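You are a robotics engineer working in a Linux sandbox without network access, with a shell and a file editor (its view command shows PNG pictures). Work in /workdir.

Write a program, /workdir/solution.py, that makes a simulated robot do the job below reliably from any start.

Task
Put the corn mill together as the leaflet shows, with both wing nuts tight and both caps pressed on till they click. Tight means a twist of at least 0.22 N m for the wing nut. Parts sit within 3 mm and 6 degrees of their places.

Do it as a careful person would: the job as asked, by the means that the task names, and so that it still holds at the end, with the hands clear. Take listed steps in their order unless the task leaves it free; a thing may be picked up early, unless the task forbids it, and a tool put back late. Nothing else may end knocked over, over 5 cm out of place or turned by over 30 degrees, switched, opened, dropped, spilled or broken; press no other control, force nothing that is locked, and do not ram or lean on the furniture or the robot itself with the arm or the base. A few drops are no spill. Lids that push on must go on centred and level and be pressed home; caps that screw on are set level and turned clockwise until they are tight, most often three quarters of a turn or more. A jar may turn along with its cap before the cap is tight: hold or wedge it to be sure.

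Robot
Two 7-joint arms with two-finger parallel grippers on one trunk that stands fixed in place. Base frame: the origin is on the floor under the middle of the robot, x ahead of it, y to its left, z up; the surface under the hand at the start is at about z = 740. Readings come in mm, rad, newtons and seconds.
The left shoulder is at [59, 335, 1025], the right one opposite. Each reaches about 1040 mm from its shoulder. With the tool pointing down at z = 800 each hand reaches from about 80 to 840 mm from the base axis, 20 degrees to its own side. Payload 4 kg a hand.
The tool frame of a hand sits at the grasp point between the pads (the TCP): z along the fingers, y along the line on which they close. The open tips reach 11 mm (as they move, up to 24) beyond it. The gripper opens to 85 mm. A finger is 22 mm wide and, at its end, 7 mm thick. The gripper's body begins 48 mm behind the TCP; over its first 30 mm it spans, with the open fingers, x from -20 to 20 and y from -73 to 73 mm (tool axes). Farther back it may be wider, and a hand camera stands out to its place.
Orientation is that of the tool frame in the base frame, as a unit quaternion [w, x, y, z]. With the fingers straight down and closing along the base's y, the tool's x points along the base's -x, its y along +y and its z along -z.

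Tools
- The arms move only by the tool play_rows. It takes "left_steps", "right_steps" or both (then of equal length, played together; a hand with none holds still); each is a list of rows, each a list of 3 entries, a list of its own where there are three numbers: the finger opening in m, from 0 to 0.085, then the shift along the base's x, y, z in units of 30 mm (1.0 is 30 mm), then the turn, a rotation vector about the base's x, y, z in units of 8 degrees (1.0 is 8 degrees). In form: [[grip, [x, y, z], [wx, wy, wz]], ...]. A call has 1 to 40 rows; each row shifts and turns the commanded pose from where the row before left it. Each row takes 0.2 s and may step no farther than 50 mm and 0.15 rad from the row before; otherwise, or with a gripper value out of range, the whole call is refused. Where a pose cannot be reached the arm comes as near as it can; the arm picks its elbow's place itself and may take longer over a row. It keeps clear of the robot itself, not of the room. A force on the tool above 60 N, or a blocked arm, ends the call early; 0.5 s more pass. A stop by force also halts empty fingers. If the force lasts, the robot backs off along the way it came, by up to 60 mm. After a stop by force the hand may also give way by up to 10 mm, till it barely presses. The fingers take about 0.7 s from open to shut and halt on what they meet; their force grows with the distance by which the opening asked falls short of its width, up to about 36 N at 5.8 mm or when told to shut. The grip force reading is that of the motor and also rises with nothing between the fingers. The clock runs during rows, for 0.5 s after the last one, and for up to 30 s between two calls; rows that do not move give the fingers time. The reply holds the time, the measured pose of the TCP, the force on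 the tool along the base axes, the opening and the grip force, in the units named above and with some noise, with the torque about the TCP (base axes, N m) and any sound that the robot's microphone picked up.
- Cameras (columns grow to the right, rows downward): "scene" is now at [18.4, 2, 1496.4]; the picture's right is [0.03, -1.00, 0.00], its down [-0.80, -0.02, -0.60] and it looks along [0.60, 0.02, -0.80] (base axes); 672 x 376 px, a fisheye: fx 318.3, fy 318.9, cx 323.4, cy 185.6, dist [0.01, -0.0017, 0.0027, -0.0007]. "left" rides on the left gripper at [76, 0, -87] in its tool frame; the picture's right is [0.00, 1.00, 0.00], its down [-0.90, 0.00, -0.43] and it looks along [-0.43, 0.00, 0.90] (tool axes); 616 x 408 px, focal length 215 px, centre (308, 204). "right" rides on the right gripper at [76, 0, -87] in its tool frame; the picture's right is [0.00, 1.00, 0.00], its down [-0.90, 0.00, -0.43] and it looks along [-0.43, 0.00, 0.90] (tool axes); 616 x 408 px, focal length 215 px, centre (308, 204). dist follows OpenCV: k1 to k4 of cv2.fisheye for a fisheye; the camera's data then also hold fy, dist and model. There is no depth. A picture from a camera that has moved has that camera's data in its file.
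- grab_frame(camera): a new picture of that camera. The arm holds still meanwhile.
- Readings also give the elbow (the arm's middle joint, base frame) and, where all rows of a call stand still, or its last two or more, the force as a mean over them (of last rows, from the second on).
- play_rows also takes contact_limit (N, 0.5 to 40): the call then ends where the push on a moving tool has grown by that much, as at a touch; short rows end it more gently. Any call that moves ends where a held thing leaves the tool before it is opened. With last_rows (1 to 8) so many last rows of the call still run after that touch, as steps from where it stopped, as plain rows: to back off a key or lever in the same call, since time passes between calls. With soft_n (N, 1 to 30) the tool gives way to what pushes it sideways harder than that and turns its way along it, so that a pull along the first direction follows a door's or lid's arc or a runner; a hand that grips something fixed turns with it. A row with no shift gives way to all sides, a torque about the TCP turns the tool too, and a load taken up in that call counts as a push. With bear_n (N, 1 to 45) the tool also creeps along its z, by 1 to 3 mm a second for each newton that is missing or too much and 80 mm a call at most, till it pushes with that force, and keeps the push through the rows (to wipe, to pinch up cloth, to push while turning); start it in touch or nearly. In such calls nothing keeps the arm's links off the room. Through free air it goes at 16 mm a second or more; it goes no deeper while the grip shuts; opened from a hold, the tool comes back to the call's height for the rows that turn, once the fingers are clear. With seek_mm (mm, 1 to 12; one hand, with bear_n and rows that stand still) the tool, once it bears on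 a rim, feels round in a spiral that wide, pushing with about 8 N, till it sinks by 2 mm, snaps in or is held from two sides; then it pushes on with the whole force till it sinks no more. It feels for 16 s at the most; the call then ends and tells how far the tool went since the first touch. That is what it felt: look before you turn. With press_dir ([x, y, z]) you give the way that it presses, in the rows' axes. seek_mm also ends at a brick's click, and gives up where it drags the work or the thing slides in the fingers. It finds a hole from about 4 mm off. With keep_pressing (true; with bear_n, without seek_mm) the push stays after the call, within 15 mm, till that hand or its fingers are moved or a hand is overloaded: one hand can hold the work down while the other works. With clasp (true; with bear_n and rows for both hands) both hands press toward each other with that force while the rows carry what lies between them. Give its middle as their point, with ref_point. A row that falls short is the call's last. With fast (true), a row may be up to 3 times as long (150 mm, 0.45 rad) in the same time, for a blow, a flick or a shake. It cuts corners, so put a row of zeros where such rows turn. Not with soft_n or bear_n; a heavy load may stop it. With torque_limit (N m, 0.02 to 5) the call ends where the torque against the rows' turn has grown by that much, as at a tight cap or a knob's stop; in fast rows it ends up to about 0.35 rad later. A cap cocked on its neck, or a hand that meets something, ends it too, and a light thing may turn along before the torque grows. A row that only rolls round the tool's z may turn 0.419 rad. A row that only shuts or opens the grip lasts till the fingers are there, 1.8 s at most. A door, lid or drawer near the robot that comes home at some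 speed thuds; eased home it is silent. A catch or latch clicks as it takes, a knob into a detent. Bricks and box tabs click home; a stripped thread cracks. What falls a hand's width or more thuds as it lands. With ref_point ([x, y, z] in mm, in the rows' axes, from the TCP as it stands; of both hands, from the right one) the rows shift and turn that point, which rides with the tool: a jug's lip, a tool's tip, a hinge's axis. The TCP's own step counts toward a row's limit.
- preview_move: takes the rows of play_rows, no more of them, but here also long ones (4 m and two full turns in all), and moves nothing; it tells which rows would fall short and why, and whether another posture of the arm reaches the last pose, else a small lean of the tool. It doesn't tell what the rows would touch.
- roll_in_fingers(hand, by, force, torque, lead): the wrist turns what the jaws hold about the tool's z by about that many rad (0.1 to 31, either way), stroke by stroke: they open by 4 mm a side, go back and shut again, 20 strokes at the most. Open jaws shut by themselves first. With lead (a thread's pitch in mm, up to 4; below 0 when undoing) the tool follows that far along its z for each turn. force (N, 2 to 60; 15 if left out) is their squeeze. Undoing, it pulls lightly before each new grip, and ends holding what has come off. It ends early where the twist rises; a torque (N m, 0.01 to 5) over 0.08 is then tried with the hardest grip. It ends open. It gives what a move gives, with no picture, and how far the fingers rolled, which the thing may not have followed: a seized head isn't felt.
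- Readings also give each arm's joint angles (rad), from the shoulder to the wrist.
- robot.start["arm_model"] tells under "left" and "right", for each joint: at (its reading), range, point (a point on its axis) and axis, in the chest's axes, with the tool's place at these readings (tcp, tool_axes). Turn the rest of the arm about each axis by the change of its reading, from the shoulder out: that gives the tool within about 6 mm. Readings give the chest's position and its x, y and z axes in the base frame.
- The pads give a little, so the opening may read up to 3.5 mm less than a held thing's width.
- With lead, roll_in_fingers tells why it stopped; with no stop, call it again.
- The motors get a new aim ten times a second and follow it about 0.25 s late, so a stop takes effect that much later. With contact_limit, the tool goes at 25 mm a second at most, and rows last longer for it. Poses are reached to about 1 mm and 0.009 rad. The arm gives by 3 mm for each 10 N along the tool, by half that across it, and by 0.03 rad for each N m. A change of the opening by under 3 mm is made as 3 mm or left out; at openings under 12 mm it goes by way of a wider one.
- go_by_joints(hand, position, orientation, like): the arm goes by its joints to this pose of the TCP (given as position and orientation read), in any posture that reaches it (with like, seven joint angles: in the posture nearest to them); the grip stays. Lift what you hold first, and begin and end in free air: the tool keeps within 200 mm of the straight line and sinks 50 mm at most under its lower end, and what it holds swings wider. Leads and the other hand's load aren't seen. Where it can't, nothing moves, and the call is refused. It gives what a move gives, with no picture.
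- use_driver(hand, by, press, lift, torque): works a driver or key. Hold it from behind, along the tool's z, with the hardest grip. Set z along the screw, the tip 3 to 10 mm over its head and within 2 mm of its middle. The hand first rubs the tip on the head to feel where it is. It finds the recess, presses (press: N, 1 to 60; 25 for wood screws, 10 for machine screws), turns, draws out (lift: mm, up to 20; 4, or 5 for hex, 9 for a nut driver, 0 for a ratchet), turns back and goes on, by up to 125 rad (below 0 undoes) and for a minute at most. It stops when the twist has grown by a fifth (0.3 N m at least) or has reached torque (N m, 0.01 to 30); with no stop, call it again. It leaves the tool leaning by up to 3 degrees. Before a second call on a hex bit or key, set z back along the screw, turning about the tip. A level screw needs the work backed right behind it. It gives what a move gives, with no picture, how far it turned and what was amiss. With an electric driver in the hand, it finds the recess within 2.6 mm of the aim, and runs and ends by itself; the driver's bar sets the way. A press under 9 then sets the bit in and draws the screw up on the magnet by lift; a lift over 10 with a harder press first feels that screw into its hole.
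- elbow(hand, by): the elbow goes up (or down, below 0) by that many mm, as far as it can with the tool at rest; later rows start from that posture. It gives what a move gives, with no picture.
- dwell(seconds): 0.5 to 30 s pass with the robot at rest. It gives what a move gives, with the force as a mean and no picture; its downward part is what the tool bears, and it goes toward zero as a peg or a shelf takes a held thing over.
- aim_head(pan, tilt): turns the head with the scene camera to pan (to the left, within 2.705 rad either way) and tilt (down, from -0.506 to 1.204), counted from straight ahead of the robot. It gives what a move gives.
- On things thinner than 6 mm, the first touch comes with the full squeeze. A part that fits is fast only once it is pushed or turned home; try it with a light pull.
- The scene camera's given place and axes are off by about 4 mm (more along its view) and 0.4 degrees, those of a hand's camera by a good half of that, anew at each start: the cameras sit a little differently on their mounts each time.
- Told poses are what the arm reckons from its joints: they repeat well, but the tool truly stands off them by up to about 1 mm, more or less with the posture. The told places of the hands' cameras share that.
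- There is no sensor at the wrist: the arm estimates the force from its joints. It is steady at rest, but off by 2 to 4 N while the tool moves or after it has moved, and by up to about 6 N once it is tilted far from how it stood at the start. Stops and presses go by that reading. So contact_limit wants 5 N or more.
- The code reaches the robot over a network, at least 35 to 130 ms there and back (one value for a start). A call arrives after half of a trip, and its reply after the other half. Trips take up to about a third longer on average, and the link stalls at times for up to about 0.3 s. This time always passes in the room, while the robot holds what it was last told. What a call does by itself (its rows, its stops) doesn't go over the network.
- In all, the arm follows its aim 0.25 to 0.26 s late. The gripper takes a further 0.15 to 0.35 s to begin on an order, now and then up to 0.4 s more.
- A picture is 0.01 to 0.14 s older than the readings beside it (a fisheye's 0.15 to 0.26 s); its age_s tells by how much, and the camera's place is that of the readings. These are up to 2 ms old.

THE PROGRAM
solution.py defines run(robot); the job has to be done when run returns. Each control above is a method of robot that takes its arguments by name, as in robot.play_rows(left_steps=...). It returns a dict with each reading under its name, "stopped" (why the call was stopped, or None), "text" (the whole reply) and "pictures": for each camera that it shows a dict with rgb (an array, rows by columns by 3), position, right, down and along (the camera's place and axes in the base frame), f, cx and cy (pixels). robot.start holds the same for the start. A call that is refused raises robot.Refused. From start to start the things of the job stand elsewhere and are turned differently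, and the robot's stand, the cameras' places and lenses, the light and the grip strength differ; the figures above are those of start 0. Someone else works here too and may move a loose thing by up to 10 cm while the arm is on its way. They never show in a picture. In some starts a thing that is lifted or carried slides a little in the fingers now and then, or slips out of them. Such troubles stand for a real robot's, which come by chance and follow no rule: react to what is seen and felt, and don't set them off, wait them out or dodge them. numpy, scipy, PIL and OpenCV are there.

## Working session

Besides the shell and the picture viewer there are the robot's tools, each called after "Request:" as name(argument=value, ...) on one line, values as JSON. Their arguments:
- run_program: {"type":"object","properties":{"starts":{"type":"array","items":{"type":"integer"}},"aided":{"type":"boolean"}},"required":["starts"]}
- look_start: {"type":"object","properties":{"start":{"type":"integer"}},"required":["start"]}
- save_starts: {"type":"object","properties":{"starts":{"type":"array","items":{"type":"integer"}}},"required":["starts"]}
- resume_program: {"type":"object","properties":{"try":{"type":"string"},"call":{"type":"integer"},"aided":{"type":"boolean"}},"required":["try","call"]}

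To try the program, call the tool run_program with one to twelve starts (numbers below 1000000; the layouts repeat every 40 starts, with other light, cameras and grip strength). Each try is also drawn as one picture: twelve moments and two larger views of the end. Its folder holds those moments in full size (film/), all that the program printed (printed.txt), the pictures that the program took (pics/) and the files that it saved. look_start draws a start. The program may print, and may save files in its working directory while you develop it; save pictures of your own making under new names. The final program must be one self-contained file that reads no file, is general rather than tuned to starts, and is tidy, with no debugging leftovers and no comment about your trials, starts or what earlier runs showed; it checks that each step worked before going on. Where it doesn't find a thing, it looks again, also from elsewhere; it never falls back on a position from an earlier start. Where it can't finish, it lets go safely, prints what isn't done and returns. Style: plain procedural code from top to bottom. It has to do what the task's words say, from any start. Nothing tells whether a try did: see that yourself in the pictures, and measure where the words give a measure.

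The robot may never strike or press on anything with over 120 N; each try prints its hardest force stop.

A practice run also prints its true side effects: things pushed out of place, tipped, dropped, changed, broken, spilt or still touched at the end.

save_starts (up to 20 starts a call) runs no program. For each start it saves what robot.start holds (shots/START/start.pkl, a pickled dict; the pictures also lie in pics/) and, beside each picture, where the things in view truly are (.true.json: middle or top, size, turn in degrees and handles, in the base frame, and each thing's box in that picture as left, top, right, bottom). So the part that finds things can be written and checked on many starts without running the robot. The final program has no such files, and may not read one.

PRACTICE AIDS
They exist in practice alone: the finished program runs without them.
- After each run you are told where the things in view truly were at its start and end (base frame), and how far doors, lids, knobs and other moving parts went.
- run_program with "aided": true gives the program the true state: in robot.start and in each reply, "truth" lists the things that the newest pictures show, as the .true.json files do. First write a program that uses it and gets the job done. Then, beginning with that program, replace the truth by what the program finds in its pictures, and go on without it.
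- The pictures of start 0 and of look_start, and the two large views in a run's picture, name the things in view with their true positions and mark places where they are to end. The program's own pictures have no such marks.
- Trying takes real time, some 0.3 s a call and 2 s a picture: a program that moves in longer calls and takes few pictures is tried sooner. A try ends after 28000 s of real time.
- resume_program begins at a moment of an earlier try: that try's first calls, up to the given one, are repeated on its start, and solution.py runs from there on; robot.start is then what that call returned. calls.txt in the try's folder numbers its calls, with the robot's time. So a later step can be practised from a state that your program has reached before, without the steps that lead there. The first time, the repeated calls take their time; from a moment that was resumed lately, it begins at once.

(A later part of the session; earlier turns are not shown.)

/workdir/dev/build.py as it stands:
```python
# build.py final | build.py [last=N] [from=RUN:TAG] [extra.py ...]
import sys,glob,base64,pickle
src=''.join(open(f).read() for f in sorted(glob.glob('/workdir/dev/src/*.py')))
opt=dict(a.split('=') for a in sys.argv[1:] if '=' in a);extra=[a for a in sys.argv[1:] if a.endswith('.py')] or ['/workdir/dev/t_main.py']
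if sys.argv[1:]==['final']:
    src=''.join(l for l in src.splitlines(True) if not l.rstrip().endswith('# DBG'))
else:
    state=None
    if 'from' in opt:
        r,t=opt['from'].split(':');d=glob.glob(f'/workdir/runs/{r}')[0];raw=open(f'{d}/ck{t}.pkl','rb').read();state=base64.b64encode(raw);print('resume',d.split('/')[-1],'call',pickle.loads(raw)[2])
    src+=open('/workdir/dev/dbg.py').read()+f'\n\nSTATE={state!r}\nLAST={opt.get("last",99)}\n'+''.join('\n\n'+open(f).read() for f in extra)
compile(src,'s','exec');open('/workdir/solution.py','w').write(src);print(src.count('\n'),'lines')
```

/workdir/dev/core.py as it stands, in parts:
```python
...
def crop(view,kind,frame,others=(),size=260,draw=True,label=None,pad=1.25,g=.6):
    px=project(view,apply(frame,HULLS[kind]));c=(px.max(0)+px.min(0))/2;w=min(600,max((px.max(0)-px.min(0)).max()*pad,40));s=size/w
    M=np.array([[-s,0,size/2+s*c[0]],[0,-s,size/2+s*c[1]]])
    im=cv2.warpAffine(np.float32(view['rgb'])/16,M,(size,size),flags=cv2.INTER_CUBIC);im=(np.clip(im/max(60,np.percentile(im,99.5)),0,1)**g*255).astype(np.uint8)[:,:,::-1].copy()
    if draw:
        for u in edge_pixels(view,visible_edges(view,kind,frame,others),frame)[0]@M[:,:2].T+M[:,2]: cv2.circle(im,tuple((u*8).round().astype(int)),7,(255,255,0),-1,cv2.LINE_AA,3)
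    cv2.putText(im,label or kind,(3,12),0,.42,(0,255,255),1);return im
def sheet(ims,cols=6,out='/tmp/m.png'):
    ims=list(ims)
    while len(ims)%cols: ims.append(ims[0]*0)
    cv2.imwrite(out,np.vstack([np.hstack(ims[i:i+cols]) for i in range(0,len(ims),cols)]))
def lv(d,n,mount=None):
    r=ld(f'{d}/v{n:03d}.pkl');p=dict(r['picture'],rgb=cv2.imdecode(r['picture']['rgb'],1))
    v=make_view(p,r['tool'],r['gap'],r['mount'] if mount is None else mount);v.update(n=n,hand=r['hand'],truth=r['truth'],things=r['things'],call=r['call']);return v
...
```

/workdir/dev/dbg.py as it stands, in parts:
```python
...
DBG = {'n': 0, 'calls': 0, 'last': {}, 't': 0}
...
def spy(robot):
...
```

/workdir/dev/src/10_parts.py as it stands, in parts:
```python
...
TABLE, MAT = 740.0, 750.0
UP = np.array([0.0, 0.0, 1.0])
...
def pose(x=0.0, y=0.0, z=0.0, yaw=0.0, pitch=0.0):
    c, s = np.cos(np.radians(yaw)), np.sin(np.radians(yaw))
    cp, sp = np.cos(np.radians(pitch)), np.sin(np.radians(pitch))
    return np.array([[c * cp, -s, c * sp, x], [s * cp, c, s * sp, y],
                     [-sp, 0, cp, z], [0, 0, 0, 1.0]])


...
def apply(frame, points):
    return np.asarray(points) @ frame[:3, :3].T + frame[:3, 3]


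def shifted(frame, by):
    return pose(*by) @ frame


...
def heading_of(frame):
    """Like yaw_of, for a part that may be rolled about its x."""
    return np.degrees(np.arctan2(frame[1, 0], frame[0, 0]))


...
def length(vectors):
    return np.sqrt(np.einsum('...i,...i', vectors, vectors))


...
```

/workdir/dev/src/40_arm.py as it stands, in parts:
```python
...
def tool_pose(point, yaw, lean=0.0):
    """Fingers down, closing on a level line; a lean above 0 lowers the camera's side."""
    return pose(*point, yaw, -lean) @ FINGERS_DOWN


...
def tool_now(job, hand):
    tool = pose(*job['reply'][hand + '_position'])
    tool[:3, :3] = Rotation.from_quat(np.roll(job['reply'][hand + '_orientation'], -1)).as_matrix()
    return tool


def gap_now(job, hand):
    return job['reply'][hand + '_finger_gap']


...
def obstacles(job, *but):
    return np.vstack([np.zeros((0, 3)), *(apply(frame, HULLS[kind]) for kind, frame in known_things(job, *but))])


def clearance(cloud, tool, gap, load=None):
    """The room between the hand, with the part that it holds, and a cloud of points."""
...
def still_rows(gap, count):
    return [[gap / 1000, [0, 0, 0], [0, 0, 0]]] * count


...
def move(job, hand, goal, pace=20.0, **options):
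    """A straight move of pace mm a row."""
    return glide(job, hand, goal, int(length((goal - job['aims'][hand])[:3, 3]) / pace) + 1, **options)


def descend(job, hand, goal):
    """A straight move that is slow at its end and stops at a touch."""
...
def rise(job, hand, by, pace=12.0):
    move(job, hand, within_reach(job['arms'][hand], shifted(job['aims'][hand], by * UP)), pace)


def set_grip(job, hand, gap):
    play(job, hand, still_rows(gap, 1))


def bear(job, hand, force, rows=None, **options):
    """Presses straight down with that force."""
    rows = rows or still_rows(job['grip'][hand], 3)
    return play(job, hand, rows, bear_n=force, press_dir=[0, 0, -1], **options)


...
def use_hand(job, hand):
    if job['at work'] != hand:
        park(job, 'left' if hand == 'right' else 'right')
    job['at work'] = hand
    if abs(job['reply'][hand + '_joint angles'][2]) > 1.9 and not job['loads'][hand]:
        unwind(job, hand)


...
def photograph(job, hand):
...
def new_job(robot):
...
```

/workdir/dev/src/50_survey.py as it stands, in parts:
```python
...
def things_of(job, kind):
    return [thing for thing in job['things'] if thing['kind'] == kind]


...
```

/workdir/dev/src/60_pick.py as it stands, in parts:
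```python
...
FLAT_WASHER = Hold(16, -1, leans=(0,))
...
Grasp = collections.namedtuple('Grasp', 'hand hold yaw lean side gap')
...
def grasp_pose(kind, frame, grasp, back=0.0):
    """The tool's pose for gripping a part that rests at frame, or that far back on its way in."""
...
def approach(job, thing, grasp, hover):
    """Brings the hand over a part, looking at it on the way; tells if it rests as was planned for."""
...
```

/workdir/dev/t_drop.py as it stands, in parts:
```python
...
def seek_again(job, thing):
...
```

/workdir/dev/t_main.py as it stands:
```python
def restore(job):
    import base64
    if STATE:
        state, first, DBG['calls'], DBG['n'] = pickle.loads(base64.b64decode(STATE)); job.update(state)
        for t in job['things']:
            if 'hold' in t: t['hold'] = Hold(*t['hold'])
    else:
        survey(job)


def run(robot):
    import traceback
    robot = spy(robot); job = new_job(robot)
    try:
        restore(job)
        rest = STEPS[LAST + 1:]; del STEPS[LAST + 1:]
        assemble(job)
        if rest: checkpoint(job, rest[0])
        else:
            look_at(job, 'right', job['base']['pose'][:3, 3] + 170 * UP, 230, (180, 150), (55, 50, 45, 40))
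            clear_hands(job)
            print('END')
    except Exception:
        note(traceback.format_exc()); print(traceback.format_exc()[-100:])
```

```bash
cd /workdir/dev; export OMP_NUM_THREADS=1; ls /workdir/runs/028_start53/ck11* /workdir/runs/028_start40/ck11*; grep -h "gripped washer" /workdir/runs/028*/log.txt | awk '{printf "%s ",$4}'; echo; cat > t_x.py <<'E'
def run(robot):
    import traceback
    robot = spy(robot); job = new_job(robot); restore(job)
    thing = [t for t in things_of(job, 'washer') if t['pose'] is None][0]
    seek_again(job, thing)
    hand = 'right'; use_hand(job, hand)
    for force, gaps, lean in ((4, (18.5, 15.3), 0), (4, (18, 14.7), 0), (12, (18.5, 15.2), 0), (25, (18, 14.8), 0), (0, (18.2, 15), 0), (10, (18.2, 15), 20), (10, (17, 13.5), 0)):
        g = Grasp(hand, FLAT_WASHER, 180 - heading_of(thing['pose']), lean, 0, 22)
        approach(job, thing, g, 16)
        tool = grasp_pose('washer', thing['pose'], g)
        if lean: tool = shifted(tool, apply(pose(yaw=180), [4, 0, 0]))
        move(job, hand, shifted(tool, 10 * UP)); descend(job, hand, tool)
        if force: bear(job, hand, force, keep_pressing=True)
        out = [tool_now(job, hand)[2, 3]]
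        for gap in gaps:
            if force: bear(job, hand, force, still_rows(gap, 5), keep_pressing=True)
            else: set_grip(job, hand, gap)
            out += [gap_now(job, hand), tool_now(job, hand)[2, 3], job['reply'][hand + '_gripper_force']]
        rise(job, hand, 20, 4)
        v = photograph(job, hand)
        print(force, gaps, lean, np.array(out), gap_now(job, hand), v['n'], [t['centre'] for t in DBG['last']['truth'] if t['name'] == 'washer' and length(np.array(t['centre'])[:2] - tool[:2, 3]) < 40])
        descend(job, hand, shifted(tool, 1.5 * UP)); set_grip(job, hand, 30); rise(job, hand, 30)
E
python3 build.py from=028_start53:11_2 t_main.py t_x.py
```

```text
/workdir/runs/028_start40/ck11.pkl
/workdir/runs/028_start53/ck11.pkl
/workdir/runs/028_start53/ck11_2.pkl
/workdir/runs/028_start53/ck11_3.pkl
/workdir/runs/028_start53/ck11h.pkl
15.9 15.9 15.9 16 16 16.1 16.1 16 16 16 16 16 16 16 14.5 14 14.5 16 16 16 16 16 16 16 16 16 16 16 16 16.1 16.1 16 16 
resume 028_start53 call 400
2665 lines
```

Request:
resume_program(try="028_start53", call=400, aided=true)

```text
start 53: the program ran to its end; ended at 1079 s after 114 calls; force stops 0; side effects: none; picture: runs/029_start53/film.png
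truly, at the start (base frame, mm): corn mill base middle [606.0, 47.0, 832.0], turned 93.0 degrees; masa pan middle [682.0, 447.0, 768.0], turned 52.0 degrees; furrowed bed stone middle [619.0, 259.0, 769.0], turned -92.0 degrees; bronze bush middle [504.0, 154.0, 760.0], turned -60.0 degrees; bronze bush middle [500.0, 216.0, 760.0], turned -52.0 degrees; steel spindle middle [619.0, -109.0, 822.0], turned -92.0 degrees; runner stone middle [501.0, 437.0, 769.0], turned -175.0 degrees; feed worm middle [463.0, 69.0, 765.0], turned 70.0 degrees; corn hopper middle [417.0, 297.0, 780.0], turned -176.0 degrees; spacer tube middle [618.0, -169.0, 811.0], turned -92.0 degrees; spacer tube middle [616.0, -224.0, 811.0], turned -92.0 degrees; bridge bar middle [405.0, 49.0, 762.0], turned -92.0 degrees; washer middle [399.0, -131.0, 758.0], turned -92.0 degrees; washer middle [397.0, -181.0, 758.0], turned -92.0 degrees; crank arm middle [537.0, -189.0, 788.0], turned -92.0 degrees; wooden crank grip middle [517.0, -314.0, 772.0], turned 144.0 degrees
truly, at the end (base frame, mm): corn mill base middle [606.0, 47.0, 832.0], turned 93.0 degrees; masa pan middle [604.0, 47.0, 784.0], turned 68.0 degrees; furrowed bed stone middle [605.0, 47.0, 793.0], turned -89.0 degrees; bronze bush middle [605.0, 48.0, 896.0], turned -37.0 degrees; bronze bush middle [605.0, 47.0, 810.0], turned 22.0 degrees; steel spindle middle [605.0, 47.0, 870.0], turned -88.0 degrees; runner stone middle [605.0, 46.0, 817.0], turned -88.0 degrees; feed worm middle [605.0, 47.0, 852.0], turned 131.0 degrees; corn hopper middle [606.0, 46.0, 852.0], turned 163.0 degrees; spacer tube middle [600.0, 145.0, 827.0], turned -103.0 degrees; spacer tube middle [610.0, -50.0, 827.0], turned -89.0 degrees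; bridge bar middle [605.0, 48.0, 893.0], turned 93.0 degrees; washer middle [438.0, -76.0, 751.0], turned -67.0 degrees; washer middle [397.0, -181.0, 758.0], turned -92.0 degrees; crank arm middle [537.0, -189.0, 788.0], turned -92.0 degrees; wooden crank grip middle [517.0, -314.0, 772.0], turned 144.0 degrees
4 (18.5, 15.3) 0 [774.1  18.4 774.2   0.1  15.6 774.3   0.5] 15.3 142 [[440.0, -76.0, 751.0]]
4 (18, 14.7) 0 [774.1  18.7 774.2   0.9  15.  774.8   0.3] 15.0 145 [[440.0, -76.0, 751.0]]
12 (18.5, 15.2) 0 [773.7  18.7 773.8   0.   13.6 775.    2.7] 16.0 148 [[440.0, -76.0, 751.0]]
25 (18, 14.8) 0 [773.9  15.3 774.3   0.1  13.6 774.1  11.5] 15.3 151 [[439.0, -77.0, 751.0]]
0 (18.2, 15) 0 [774.   18.4 774.1   0.5  15.6 774.2   0.7] 15.6 154 [[439.0, -77.0, 751.0]]
10 (18.2, 15) 20 [776.1  18.4 776.1   0.1  15.  776.2   5.9] 14.3 157 [[437.0, -77.0, 765.0]]
10 (17, 13.5) 0 [773.9  17.3 774.2   0.1  13.9 774.4   0.6] 13.9 160 [[438.0, -76.0, 751.0]]
```

```bash
cd /workdir/dev; grep -B2 -A3 -E "gripped washer [0-9]+ 14" /workdir/runs/028*/log.txt | cut -c19-200 | sed 's/log.txt//'
```

```text
start46/-    #642 1354 l cont=9 [447.2 -60.3 774.1] yaw 17.6 F [ 0.6 -0.1 1.8] Tz 0.06 gap 24 | 
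start46/-    #643 1356 l bear=7 keep=True [447.4 -61. 774. ] yaw 17.6 F [-1.4 1.3 6.5] Tz 0.02 gap 24 | 
start46/:   gripped washer 208 14.5 moved [ 0.32 -1.02 -0.01] held [ 1. 0.3 24.4] 0.66
start46/-    #646 1358 l  [446.4 -60.2 785.9] yaw 17.5 F [-0.4 0.3 -2.1] Tz -0.15 gap 0 | stopped in row 3 (left hand): the held thing left the tool; the commanded pose is now
start46/-TROUBLE the washer slipped out of the fingers 209
start46/-== step 12 washer call 648 t 1360

start46/-    #685 1444 r cont=9 [451.7 -75.2 772.9] yaw 62.1 F [-0.4 0.1 -1.2] Tz 0.3 gap 37.2 | 
start46/-    #686 1445 r bear=7 keep=True [452.5 -75.8 772.7] yaw 62.5 F [-1.2 -2.3 8.5] Tz 0.37 gap 36.5 | 
start46/:   gripped washer 222 14 moved [ 0.51 -0.28 -0. ] held [ 1.47 0.46 24.4 ] 0.53
start46/-    #689 1448 r  [452. -75.4 780.2] yaw 62.3 F [-1.4 0. -1.8] Tz 0.13 gap 0 | stopped in row 2 (right hand): the held thing left the tool; the commanded pose is now t
start46/-TROUBLE the washer slipped out of the fingers 223
start46/-== step 12 washer call 691 t 1450

start46/-    #843 1735 r cont=9 [455.7 -82. 773.3] yaw -162.5 F [-1. -0.4 -1.9] Tz 0.31 gap 36 | 
start46/-    #844 1736 r bear=7 keep=True [455.6 -81.9 773.2] yaw -162.5 F [-3.3 -2.2 7.7] Tz 0.35 gap 36.5 | 
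start46/:   gripped washer 273 14.5 moved [0.22 0.27 0. ] held [-1.08 0.33 24.3 ] 0.39
start46/-    #847 1739 r  [455.6 -81.8 787.7] yaw -162.3 F [-0.9 -1. -0.1] Tz 0.2 gap 0 | stopped in row 4 (right hand): the held thing left the tool; the commanded pose is no
start46/-TROUBLE the washer slipped out of the fingers 274
start46/-GIVE UP 12
```

```bash
cd /workdir/dev; export OMP_NUM_THREADS=1; cat > t_x.py <<'E'
def run(robot):
    import traceback
    robot = spy(robot); job = new_job(robot); restore(job)
    thing = [t for t in things_of(job, 'washer') if t['pose'] is None][0]
    seek_again(job, thing)
    hand = 'right'; use_hand(job, hand)
    for force, gaps, lean, off in TESTS:
        g = Grasp(hand, FLAT_WASHER, 180 - heading_of(thing['pose']), lean, 0, 22)
        approach(job, thing, g, 16) or approach(job, thing, g._replace(yaw=180 - heading_of(thing['pose'])), 16)
        tool = tool_pose(thing['pose'][:3, 3] - UP, 180, lean) @ pose(x=-11 * np.sign(lean), z=-24)
        tool = shifted(tool, apply(pose(yaw=180), [off * np.sign(lean), 0, 0]))
        move(job, hand, shifted(tool, 10 * UP)); descend(job, hand, tool)
        if force: bear(job, hand, force, keep_pressing=True)
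        out = [tool_now(job, hand)[2, 3] - tool[2, 3]]
        for gap in gaps:
            if force: bear(job, hand, force, still_rows(gap, 6), keep_pressing=True)
            else: set_grip(job, hand, gap)
        out += [gap_now(job, hand), tool_now(job, hand)[2, 3] - tool[2, 3], job['reply'][hand + '_gripper_force']]
        rise(job, hand, 20, 4)
        v = photograph(job, hand); now = tool_now(job, hand)
        print(force, gaps, lean, off, np.array(out).round(1), gap_now(job, hand), v['n'], [((np.array(t['centre']) - apply(now, [11 * np.sign(lean), 0, 24])).round(), t['tilt']) for t in DBG['last']['truth'] if t['name'] == 'washer' and length(np.array(t['centre'])[:2] - tool[:2, 3]) < 40])
        descend(job, hand, shifted(tool, 1.5 * UP)); set_grip(job, hand, 30); rise(job, hand, 30)
TESTS = [(8, (18.2, last), lean, off) for lean in (10, 25, 42) for off in (-2, 1) for last in (14.8, 13.5)]
E
python3 build.py from=028_start53:11_2 t_main.py t_x.py
```

```text
resume 028_start53 call 400
2666 lines
```

Request:
resume_program(try="028_start53", call=400, aided=true)

```text
start 53: the program ran to its end; ended at 1195 s after 188 calls; force stops 2, the hardest at 101 N; side effects: none; picture: runs/030_start53/film.png
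truly, at the start (base frame, mm): corn mill base middle [606.0, 47.0, 832.0], turned 93.0 degrees; masa pan middle [682.0, 447.0, 768.0], turned 52.0 degrees; furrowed bed stone middle [619.0, 259.0, 769.0], turned -92.0 degrees; bronze bush middle [504.0, 154.0, 760.0], turned -60.0 degrees; bronze bush middle [500.0, 216.0, 760.0], turned -52.0 degrees; steel spindle middle [619.0, -109.0, 822.0], turned -92.0 degrees; runner stone middle [501.0, 437.0, 769.0], turned -175.0 degrees; feed worm middle [463.0, 69.0, 765.0], turned 70.0 degrees; corn hopper middle [417.0, 297.0, 780.0], turned -176.0 degrees; spacer tube middle [618.0, -169.0, 811.0], turned -92.0 degrees; spacer tube middle [616.0, -224.0, 811.0], turned -92.0 degrees; bridge bar middle [405.0, 49.0, 762.0], turned -92.0 degrees; washer middle [399.0, -131.0, 758.0], turned -92.0 degrees; washer middle [397.0, -181.0, 758.0], turned -92.0 degrees; crank arm middle [537.0, -189.0, 788.0], turned -92.0 degrees; wooden crank grip middle [517.0, -314.0, 772.0], turned 144.0 degrees
truly, at the end (base frame, mm): corn mill base middle [607.0, 45.0, 832.0], turned 97.0 degrees; masa pan middle [606.0, 45.0, 784.0], turned 72.0 degrees; furrowed bed stone middle [608.0, 45.0, 793.0], turned -85.0 degrees; bronze bush middle [617.0, 48.0, 896.0], turned -32.0 degrees; bronze bush middle [608.0, 45.0, 811.0], turned 30.0 degrees; steel spindle middle [614.0, 47.0, 870.0], turned -84.0 degrees; runner stone middle [610.0, 46.0, 817.0], turned -84.0 degrees; feed worm middle [612.0, 47.0, 852.0], turned 141.0 degrees; corn hopper middle [611.0, 45.0, 852.0], turned 166.0 degrees; spacer tube middle [596.0, 143.0, 827.0], turned -100.0 degrees; spacer tube middle [620.0, -52.0, 827.0], turned -85.0 degrees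; bridge bar middle [618.0, 47.0, 893.0], turned 103.0 degrees; washer middle [456.0, -75.0, 751.0], turned -49.0 degrees; washer middle [398.0, -181.0, 758.0], turned -92.0 degrees; crank arm middle [538.0, -189.0, 788.0], turned -92.0 degrees; wooden crank grip middle [518.0, -314.0, 772.0], turned 144.0 degrees
8 (18.2, 14.8) 10 -2 [ 0.9 11.2  2.2  2. ] 14.3 142 [(array([-2.,  0., -4.]), 0)]
8 (18.2, 13.5) 10 -2 [ 0.9 11.6  1.9  2.7] 13.9 145 [(array([-1.,  1., -3.]), 0)]
8 (18.2, 14.8) 10 1 [ 0.7 15.   1.   5. ] 16.0 148 [(array([  1.,   1., -16.]), 0)]
8 (18.2, 13.5) 10 1 [ 0.9 13.9  1.   0.6] 13.9 151 [(array([ 14.,   1., -19.]), 0)]
8 (18.2, 14.8) 25 -2 [ 1.  15.3  1.   0. ] 15.3 154 [(array([ 12.,   1., -15.]), 0)]
8 (18.2, 13.5) 25 -2 [ 0.9 13.6  1.1  0.2] 13.9 157 [(array([ 12.,   1., -15.]), 0)]
8 (18.2, 14.8) 25 1 [ 0.8 13.9  1.   0. ] 14.3 160 [(array([ 15.,   2., -16.]), 0)]
8 (18.2, 13.5) 25 1 [ 0.6 13.6  0.9  0.1] 13.9 163 [(array([ 15.,   1., -16.]), 0)]
8 (18.2, 14.8) 42 -2 [45.4 15.  42.8  0.1] 15.0 166 [(array([ -1.,  -1., -56.]), 0)]
8 (18.2, 13.5) 42 -2 [ 0.8 13.6  1.1  0.2] 13.6 169 [(array([ 13.,   2., -11.]), 0)]
8 (18.2, 14.8) 42 1 [ 0.9 13.3  1.2  0.1] 15.3 172 [(array([ 15.,   1., -16.]), 0)]
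8 (18.2, 13.5) 42 1 [ 0.5 13.3  1.1  0. ] 13.3 175 [(array([ 15.,   2., -16.]), 0)]
```

```bash
cd /workdir/dev; export OMP_NUM_THREADS=1; cat > t_x.py <<'E'
def run(robot):
    import traceback
    robot = spy(robot); job = new_job(robot); restore(job)
    thing = [t for t in things_of(job, 'washer') if t['pose'] is None][0]
    seek_again(job, thing)
    hand = 'right'; use_hand(job, hand)
    for force, gaps, lean, off in TESTS:
        for _ in range(3):
            thing['confirmed'] = False
            if approach(job, thing, Grasp(hand, FLAT_WASHER, 180 - heading_of(thing['pose']), lean, 0, 22), 16): break
        tool = tool_pose([*thing['pose'][:2, 3], MAT - 1], 180, lean) @ pose(x=-11 * np.sign(lean), z=-24)
        tool = shifted(tool, apply(pose(yaw=180), [off * np.sign(lean), 0, 0]))
        if clearance(obstacles(job, thing), tool, 22) < 5: print('skip'); continue
        move(job, hand, shifted(tool, 10 * UP)); descend(job, hand, tool)
        bear(job, hand, abs(force), keep_pressing=True)
        z = tool_now(job, hand)[2, 3]; out = []
        for gap in gaps:
            if force > 0: bear(job, hand, force, still_rows(gap, 6), keep_pressing=True)
            else: set_grip(job, hand, gap)
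            out += [gap_now(job, hand), tool_now(job, hand)[2, 3] - z]
        out += [job['reply'][hand + '_force'][2]]
        rise(job, hand, 12, 3); rise(job, hand, 60, 30)
        v = photograph(job, hand); now = tool_now(job, hand)
        print(force, gaps, lean, off, *np.array(out).round(1), '|', gap_now(job, hand), job['reply'][hand + '_gripper_force'], v['n'], *[(*(np.array(t['centre']) - apply(now, [11 * np.sign(lean), 0, 24])).round().astype(int).tolist(), t['tilt']) for t in DBG['last']['truth'] if t['name'] == 'washer' and length(np.array(t['centre'])[:2] - tool[:2, 3]) < 40])
        move(job, hand, shifted(tool, 10 * UP)); descend(job, hand, shifted(tool, 1.5 * UP)); set_grip(job, hand, 30); rise(job, hand, 30)
TESTS = [(8, (18.2, 14), lean, off) for lean, off in ((10, -2), (-10, -2), (10, -4), (-5, -3), (5, -5), (0, 0), (-20, -2))] + [(8, (18.2, 12), -10, -2), (8, (14,), -10, -2), (-8, (14,), -10, -2), (-3, (18.2, 14), -10, -2), (-3, (12,), -10, -2), (16, (18.2, 14), -10, -2), (8, (18.2, 12), 0, 0)]
E
python3 build.py from=028_start53:11_2 t_main.py t_x.py; python3 - <<'E'
from core import *
ims=[]
for d,n in (('030',142),('030',145),('029',157),('029',142)):
    v=lv('/workdir/runs/%s_start53'%d,n);ims.append(crop(v,'bush',pose(*apply(v['tool'],[5,0,24])-[0,0,10]),size=300,draw=False,pad=1.2,label=d))
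sheet(ims,4)
E
```

```text
resume 028_start53 call 400
2669 lines
```

View /tmp/m.png

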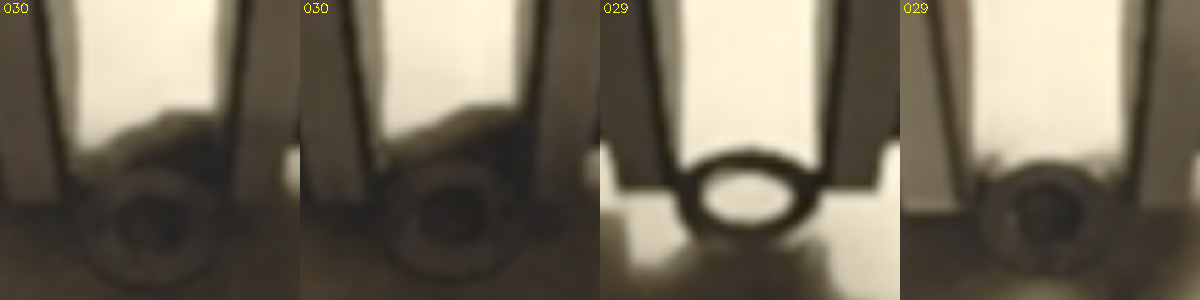

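Request:
resume_program(try="028_start53", call=400, aided=true)

```text
start 53: the program ran to its end; ended at 1355 s after 232 calls; force stops 23, the hardest at 108 N; side effects: mill bridge is still touched; picture: runs/031_start53/film.png
truly, at the start (base frame, mm): corn mill base middle [606.0, 47.0, 832.0], turned 93.0 degrees; masa pan middle [682.0, 447.0, 768.0], turned 52.0 degrees; furrowed bed stone middle [619.0, 259.0, 769.0], turned -92.0 degrees; bronze bush middle [504.0, 154.0, 760.0], turned -60.0 degrees; bronze bush middle [500.0, 216.0, 760.0], turned -52.0 degrees; steel spindle middle [619.0, -109.0, 822.0], turned -92.0 degrees; runner stone middle [501.0, 437.0, 769.0], turned -175.0 degrees; feed worm middle [463.0, 69.0, 765.0], turned 70.0 degrees; corn hopper middle [417.0, 297.0, 780.0], turned -176.0 degrees; spacer tube middle [618.0, -169.0, 811.0], turned -92.0 degrees; spacer tube middle [616.0, -224.0, 811.0], turned -92.0 degrees; bridge bar middle [405.0, 49.0, 762.0], turned -92.0 degrees; washer middle [399.0, -131.0, 758.0], turned -92.0 degrees; washer middle [397.0, -181.0, 758.0], turned -92.0 degrees; crank arm middle [537.0, -189.0, 788.0], turned -92.0 degrees; wooden crank grip middle [517.0, -314.0, 772.0], turned 144.0 degrees
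truly, at the end (base frame, mm): corn mill base middle [606.0, 47.0, 832.0], turned 93.0 degrees; masa pan middle [605.0, 47.0, 784.0], turned 69.0 degrees; furrowed bed stone middle [606.0, 47.0, 793.0], turned -89.0 degrees; bronze bush middle [591.0, 45.0, 893.0], turned -30.0 degrees; steel spindle middle [595.0, 46.0, 870.0], turned -88.0 degrees; runner stone middle [602.0, 47.0, 817.0], turned -88.0 degrees; feed worm middle [598.0, 46.0, 852.0], turned 137.0 degrees; corn hopper middle [601.0, 48.0, 852.0], turned 159.0 degrees; spacer tube middle [600.0, 146.0, 827.0], turned -106.0 degrees; spacer tube middle [612.0, -50.0, 827.0], turned -84.0 degrees; bridge bar middle [591.0, 46.0, 889.0], turned 102.0 degrees; washer middle [439.0, -80.0, 757.0], turned 0.0 degrees; washer middle [397.0, -181.0, 758.0], turned -92.0 degrees; crank arm middle [537.0, -189.0, 788.0], turned -92.0 degrees; wooden crank grip middle [517.0, -314.0, 772.0], turned 144.0 degrees; wing nut middle [369.0, -220.0, 760.0], turned 129.0 degrees
8 (18.2, 14) 10 -2 17.7 0.1 9.9 1.4 7.0 | 14.3 0.1 142 (-2, 1, -66, 0)
skip
8 (18.2, 14) 10 -4 18.7 0.0 15.3 0.3 6.8 | 13.9 0.1 147 (-4, 0, -69, 0)
skip
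8 (18.2, 14) 5 -5 18.4 0.2 9.2 1.6 8.4 | 14.3 0.1 152 (-6, 2, -69, 0)
8 (18.2, 14) 0 0 18.4 0.2 14.3 0.3 8.3 | 14.3 0.1 155 (0, -3, -63, 90)
skip
skip
skip
skip
skip
skip
skip
skip
```

```bash
cd /workdir/dev; ./lg 031_start53 | grep -v -E "askew|bear=" | cut -c1-175 | sed -n 3,26p
```

```text
   sight washer [140] 1.13 [0.66] <439.5 -76.5 750.0> [-0.13 0.2 0. ]
   sight washer [140, 141] 0.97 [0.66 0.47] <439.3 -76.6 750.0> [-0.12 -0.12 0. ]
    #426 971.5 r  [434.1 -76.4 783.1] yaw 179.8 F [-0.9 -1.7 0.4] Tz -0.18 gap 14.3 | STOP5: the held thing left the tool
   sight washer [143] 0.8 [0.47] <439.6 -76.9 750.0> [ 0.22 -0.24 0. ]
   sight washer [143, 144] 0.68 [0.45 0.34] <439.4 -77.2 750.0> [-0.15 -0.32 0. ]
   sight washer [145] 1.07 [0.62] <438.9 -76.7 750.0> [-0.56 0.46 0. ]
   sight washer [145, 146] 0.93 [0.6 0.48] <438.9 -77.0 750.0> [ 0.04 -0.27 0. ]
   sight washer [148] 0.69 [0.4] <439.1 -77.5 750.0> [ 0.19 -0.52 0. ]
   sight washer [148, 149] 0.66 [0.39 0.37] <439.0 -77.4 750.0> [-0.1 0.09 0. ]
   sight washer [150] 1.06 [0.62] <438.4 -76.7 750.0> [-0.59 0.75 0. ]
   sight washer [150, 151] 0.82 [0.59 0.36] <438.6 -76.9 750.0> [ 0.24 -0.18 0. ]
   sight washer [153] 0.78 [0.45] <437.6 -76.7 750.0> [-1.07 0.18 0. ]
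   sight washer [153, 154] 0.78 [0.44 0.47] <437.9 -76.9 750.0> [ 0.29 -0.23 0. ]
   sight washer [156] 0.47 [0.27] <437.6 -86.0 750.0> [-0.23 -9.06 0. ]
   sight washer [156, 157] 0.44 [0.27 0.25] <437.3 -86.1 750.0> [-0.33 -0.16 0. ]
   seek washer [437.62 -85.98 750. ] [158, 159, 160] (0.8953 <471.7 -65.2 765.2 yaw 178.0 tilt 11.7>) (0.7167 <464.7 45.4 750.0>)
      closer [161, 162, 163] 1.574 <471.3 -65.4 750.0> 0.4234 <470.6 -67.7 766.5 yaw -139.9 tilt 13.7>
      closer [164, 165, 166] 0.3045 <464.5 47.4 757.0> 0.3045 <464.5 47.4 757.0 yaw 0.0 tilt 0.0>
   seek washer [ 418.97 -122.56 750. ] [167, 168, 169] (1.396 <560.4 -123.4 757.0>)
      closer [170, 171, 172] 0.1604 <563.7 -128.0 750.0> 0.2485 <550.4 -137.4 785.7 yaw 45.8 tilt 43.9>
   seek washer [425.25 67.33 750. ] [173, 174, 175] (0.8824 <438.2 -86.9 750.0>)
      closer [176, 177, 178] 0.456 <438.0 -81.0 757.0> 0.4992 <437.6 -79.4 753.5 yaw -7.4 tilt 24.1>
   seek washer [ 608.87 -128.85 750. ] [179, 180, 181] (0.7023 <463.5 46.7 750.0>) (0.6387 <622.1 -109.5 766.0 yaw 50.9 tilt 18.9>)
      closer [182, 183, 184] 0.7663 <621.2 -110.2 757.0> 0.7663 <621.2 -110.2 757.0 yaw 0.0 tilt 0.0>
```

```bash
cd /workdir/dev; ls; wc -l src/*; cat build.py; cat ed.py; cat t_main.py; ls /workdir /workdir/tries 2>/dev/null | head -30
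```

```text
ba.py
bias.py
build.py
cases.py
cases027.pkl
core.py
cv.py
dbg.py
dims.py
drops.py
ed.py
kin.py
lg
lib0.py
meas.py
mont.py
slid.py
src
src_021
src_023
src_024
src_026
src_027
st
stats.py
t1.py
t10.py
t11.py
t12.py
t13.py
t14.py
t15.py
t16.py
t2.py
t3.py
t4.py
t5.py
t6.py
t7.py
t8.py
t9.py
t_drop.py
t_main.py
t_small.py
t_survey.py
t_x.py
things1.pkl
tr.py
tune.py
vw.py
zc.py
   309 src/10_parts.py
   216 src/20_fit.py
   289 src/30_find.py
   127 src/35_stray.py
   357 src/40_arm.py
   107 src/50_survey.py
    71 src/55_seek.py
   396 src/60_pick.py
   362 src/70_fit_on.py
   174 src/80_fasten.py
   135 src/90_job.py
  2543 total
# build.py final | build.py [last=N] [from=RUN:TAG] [extra.py ...]
import sys,glob,base64,pickle
src=''.join(open(f).read() for f in sorted(glob.glob('/workdir/dev/src/*.py')))
opt=dict(a.split('=') for a in sys.argv[1:] if '=' in a);extra=[a for a in sys.argv[1:] if a.endswith('.py')] or ['/workdir/dev/t_main.py']
if sys.argv[1:]==['final']:
    src=''.join(l for l in src.splitlines(True) if not l.rstrip().endswith('# DBG'))
else:
    state=None
    if 'from' in opt:
        r,t=opt['from'].split(':');d=glob.glob(f'/workdir/runs/{r}')[0];raw=open(f'{d}/ck{t}.pkl','rb').read();state=base64.b64encode(raw);print('resume',d.split('/')[-1],'call',pickle.loads(raw)[2])
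    src+=open('/workdir/dev/dbg.py').read()+f'\n\nSTATE={state!r}\nLAST={opt.get("last",99)}\n'+''.join('\n\n'+open(f).read() for f in extra)
compile(src,'s','exec');open('/workdir/solution.py','w').write(src);print(src.count('\n'),'lines')
def sub(f,a,b,n=1):
    p='/workdir/dev/'+(f if '.' in f else __import__('glob').glob(f'src/{f}*',root_dir='/workdir/dev')[0]);s=open(p).read()
    assert s.count(a)>=1,(f,a[:60]);assert n==0 or s.count(a)==n,(f,a[:60],s.count(a));open(p,'w').write(s.replace(a,b))
def fn(name,new):
    import glob,re
    for p in glob.glob('/workdir/dev/src/*.py'):
        s=open(p).read();m=re.search(r'^def %s\(.*?(?=^\n\n\S|\Z)'%name,s,re.S|re.M)
        if m:
            new=new.strip('\n')
            open(p,'w').write(s[:m.start()]+new+'\n'+s[m.end():] if new else s[:m.start()-2]+s[m.end():]);return
    raise KeyError(name)
def restore(job):
    import base64
    if STATE:
        state, first, DBG['calls'], DBG['n'] = pickle.loads(base64.b64decode(STATE)); job.update(state)
        for t in job['things']:
            if 'hold' in t: t['hold'] = Hold(*t['hold'])
    else:
        survey(job)


def run(robot):
    import traceback
    robot = spy(robot); job = new_job(robot)
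    try:
        restore(job)
        rest = STEPS[LAST + 1:]; del STEPS[LAST + 1:]
        assemble(job)
        if rest: checkpoint(job, rest[0])
        else:
            look_at(job, 'right', job['base']['pose'][:3, 3] + 170 * UP, 230, (180, 150), (55, 50, 45, 40))
            clear_hands(job)
            print('END')
    except Exception:
        note(traceback.format_exc()); print(traceback.format_exc()[-100:])
/workdir:
dev
pics
runs
shots
solution.py
start0
```

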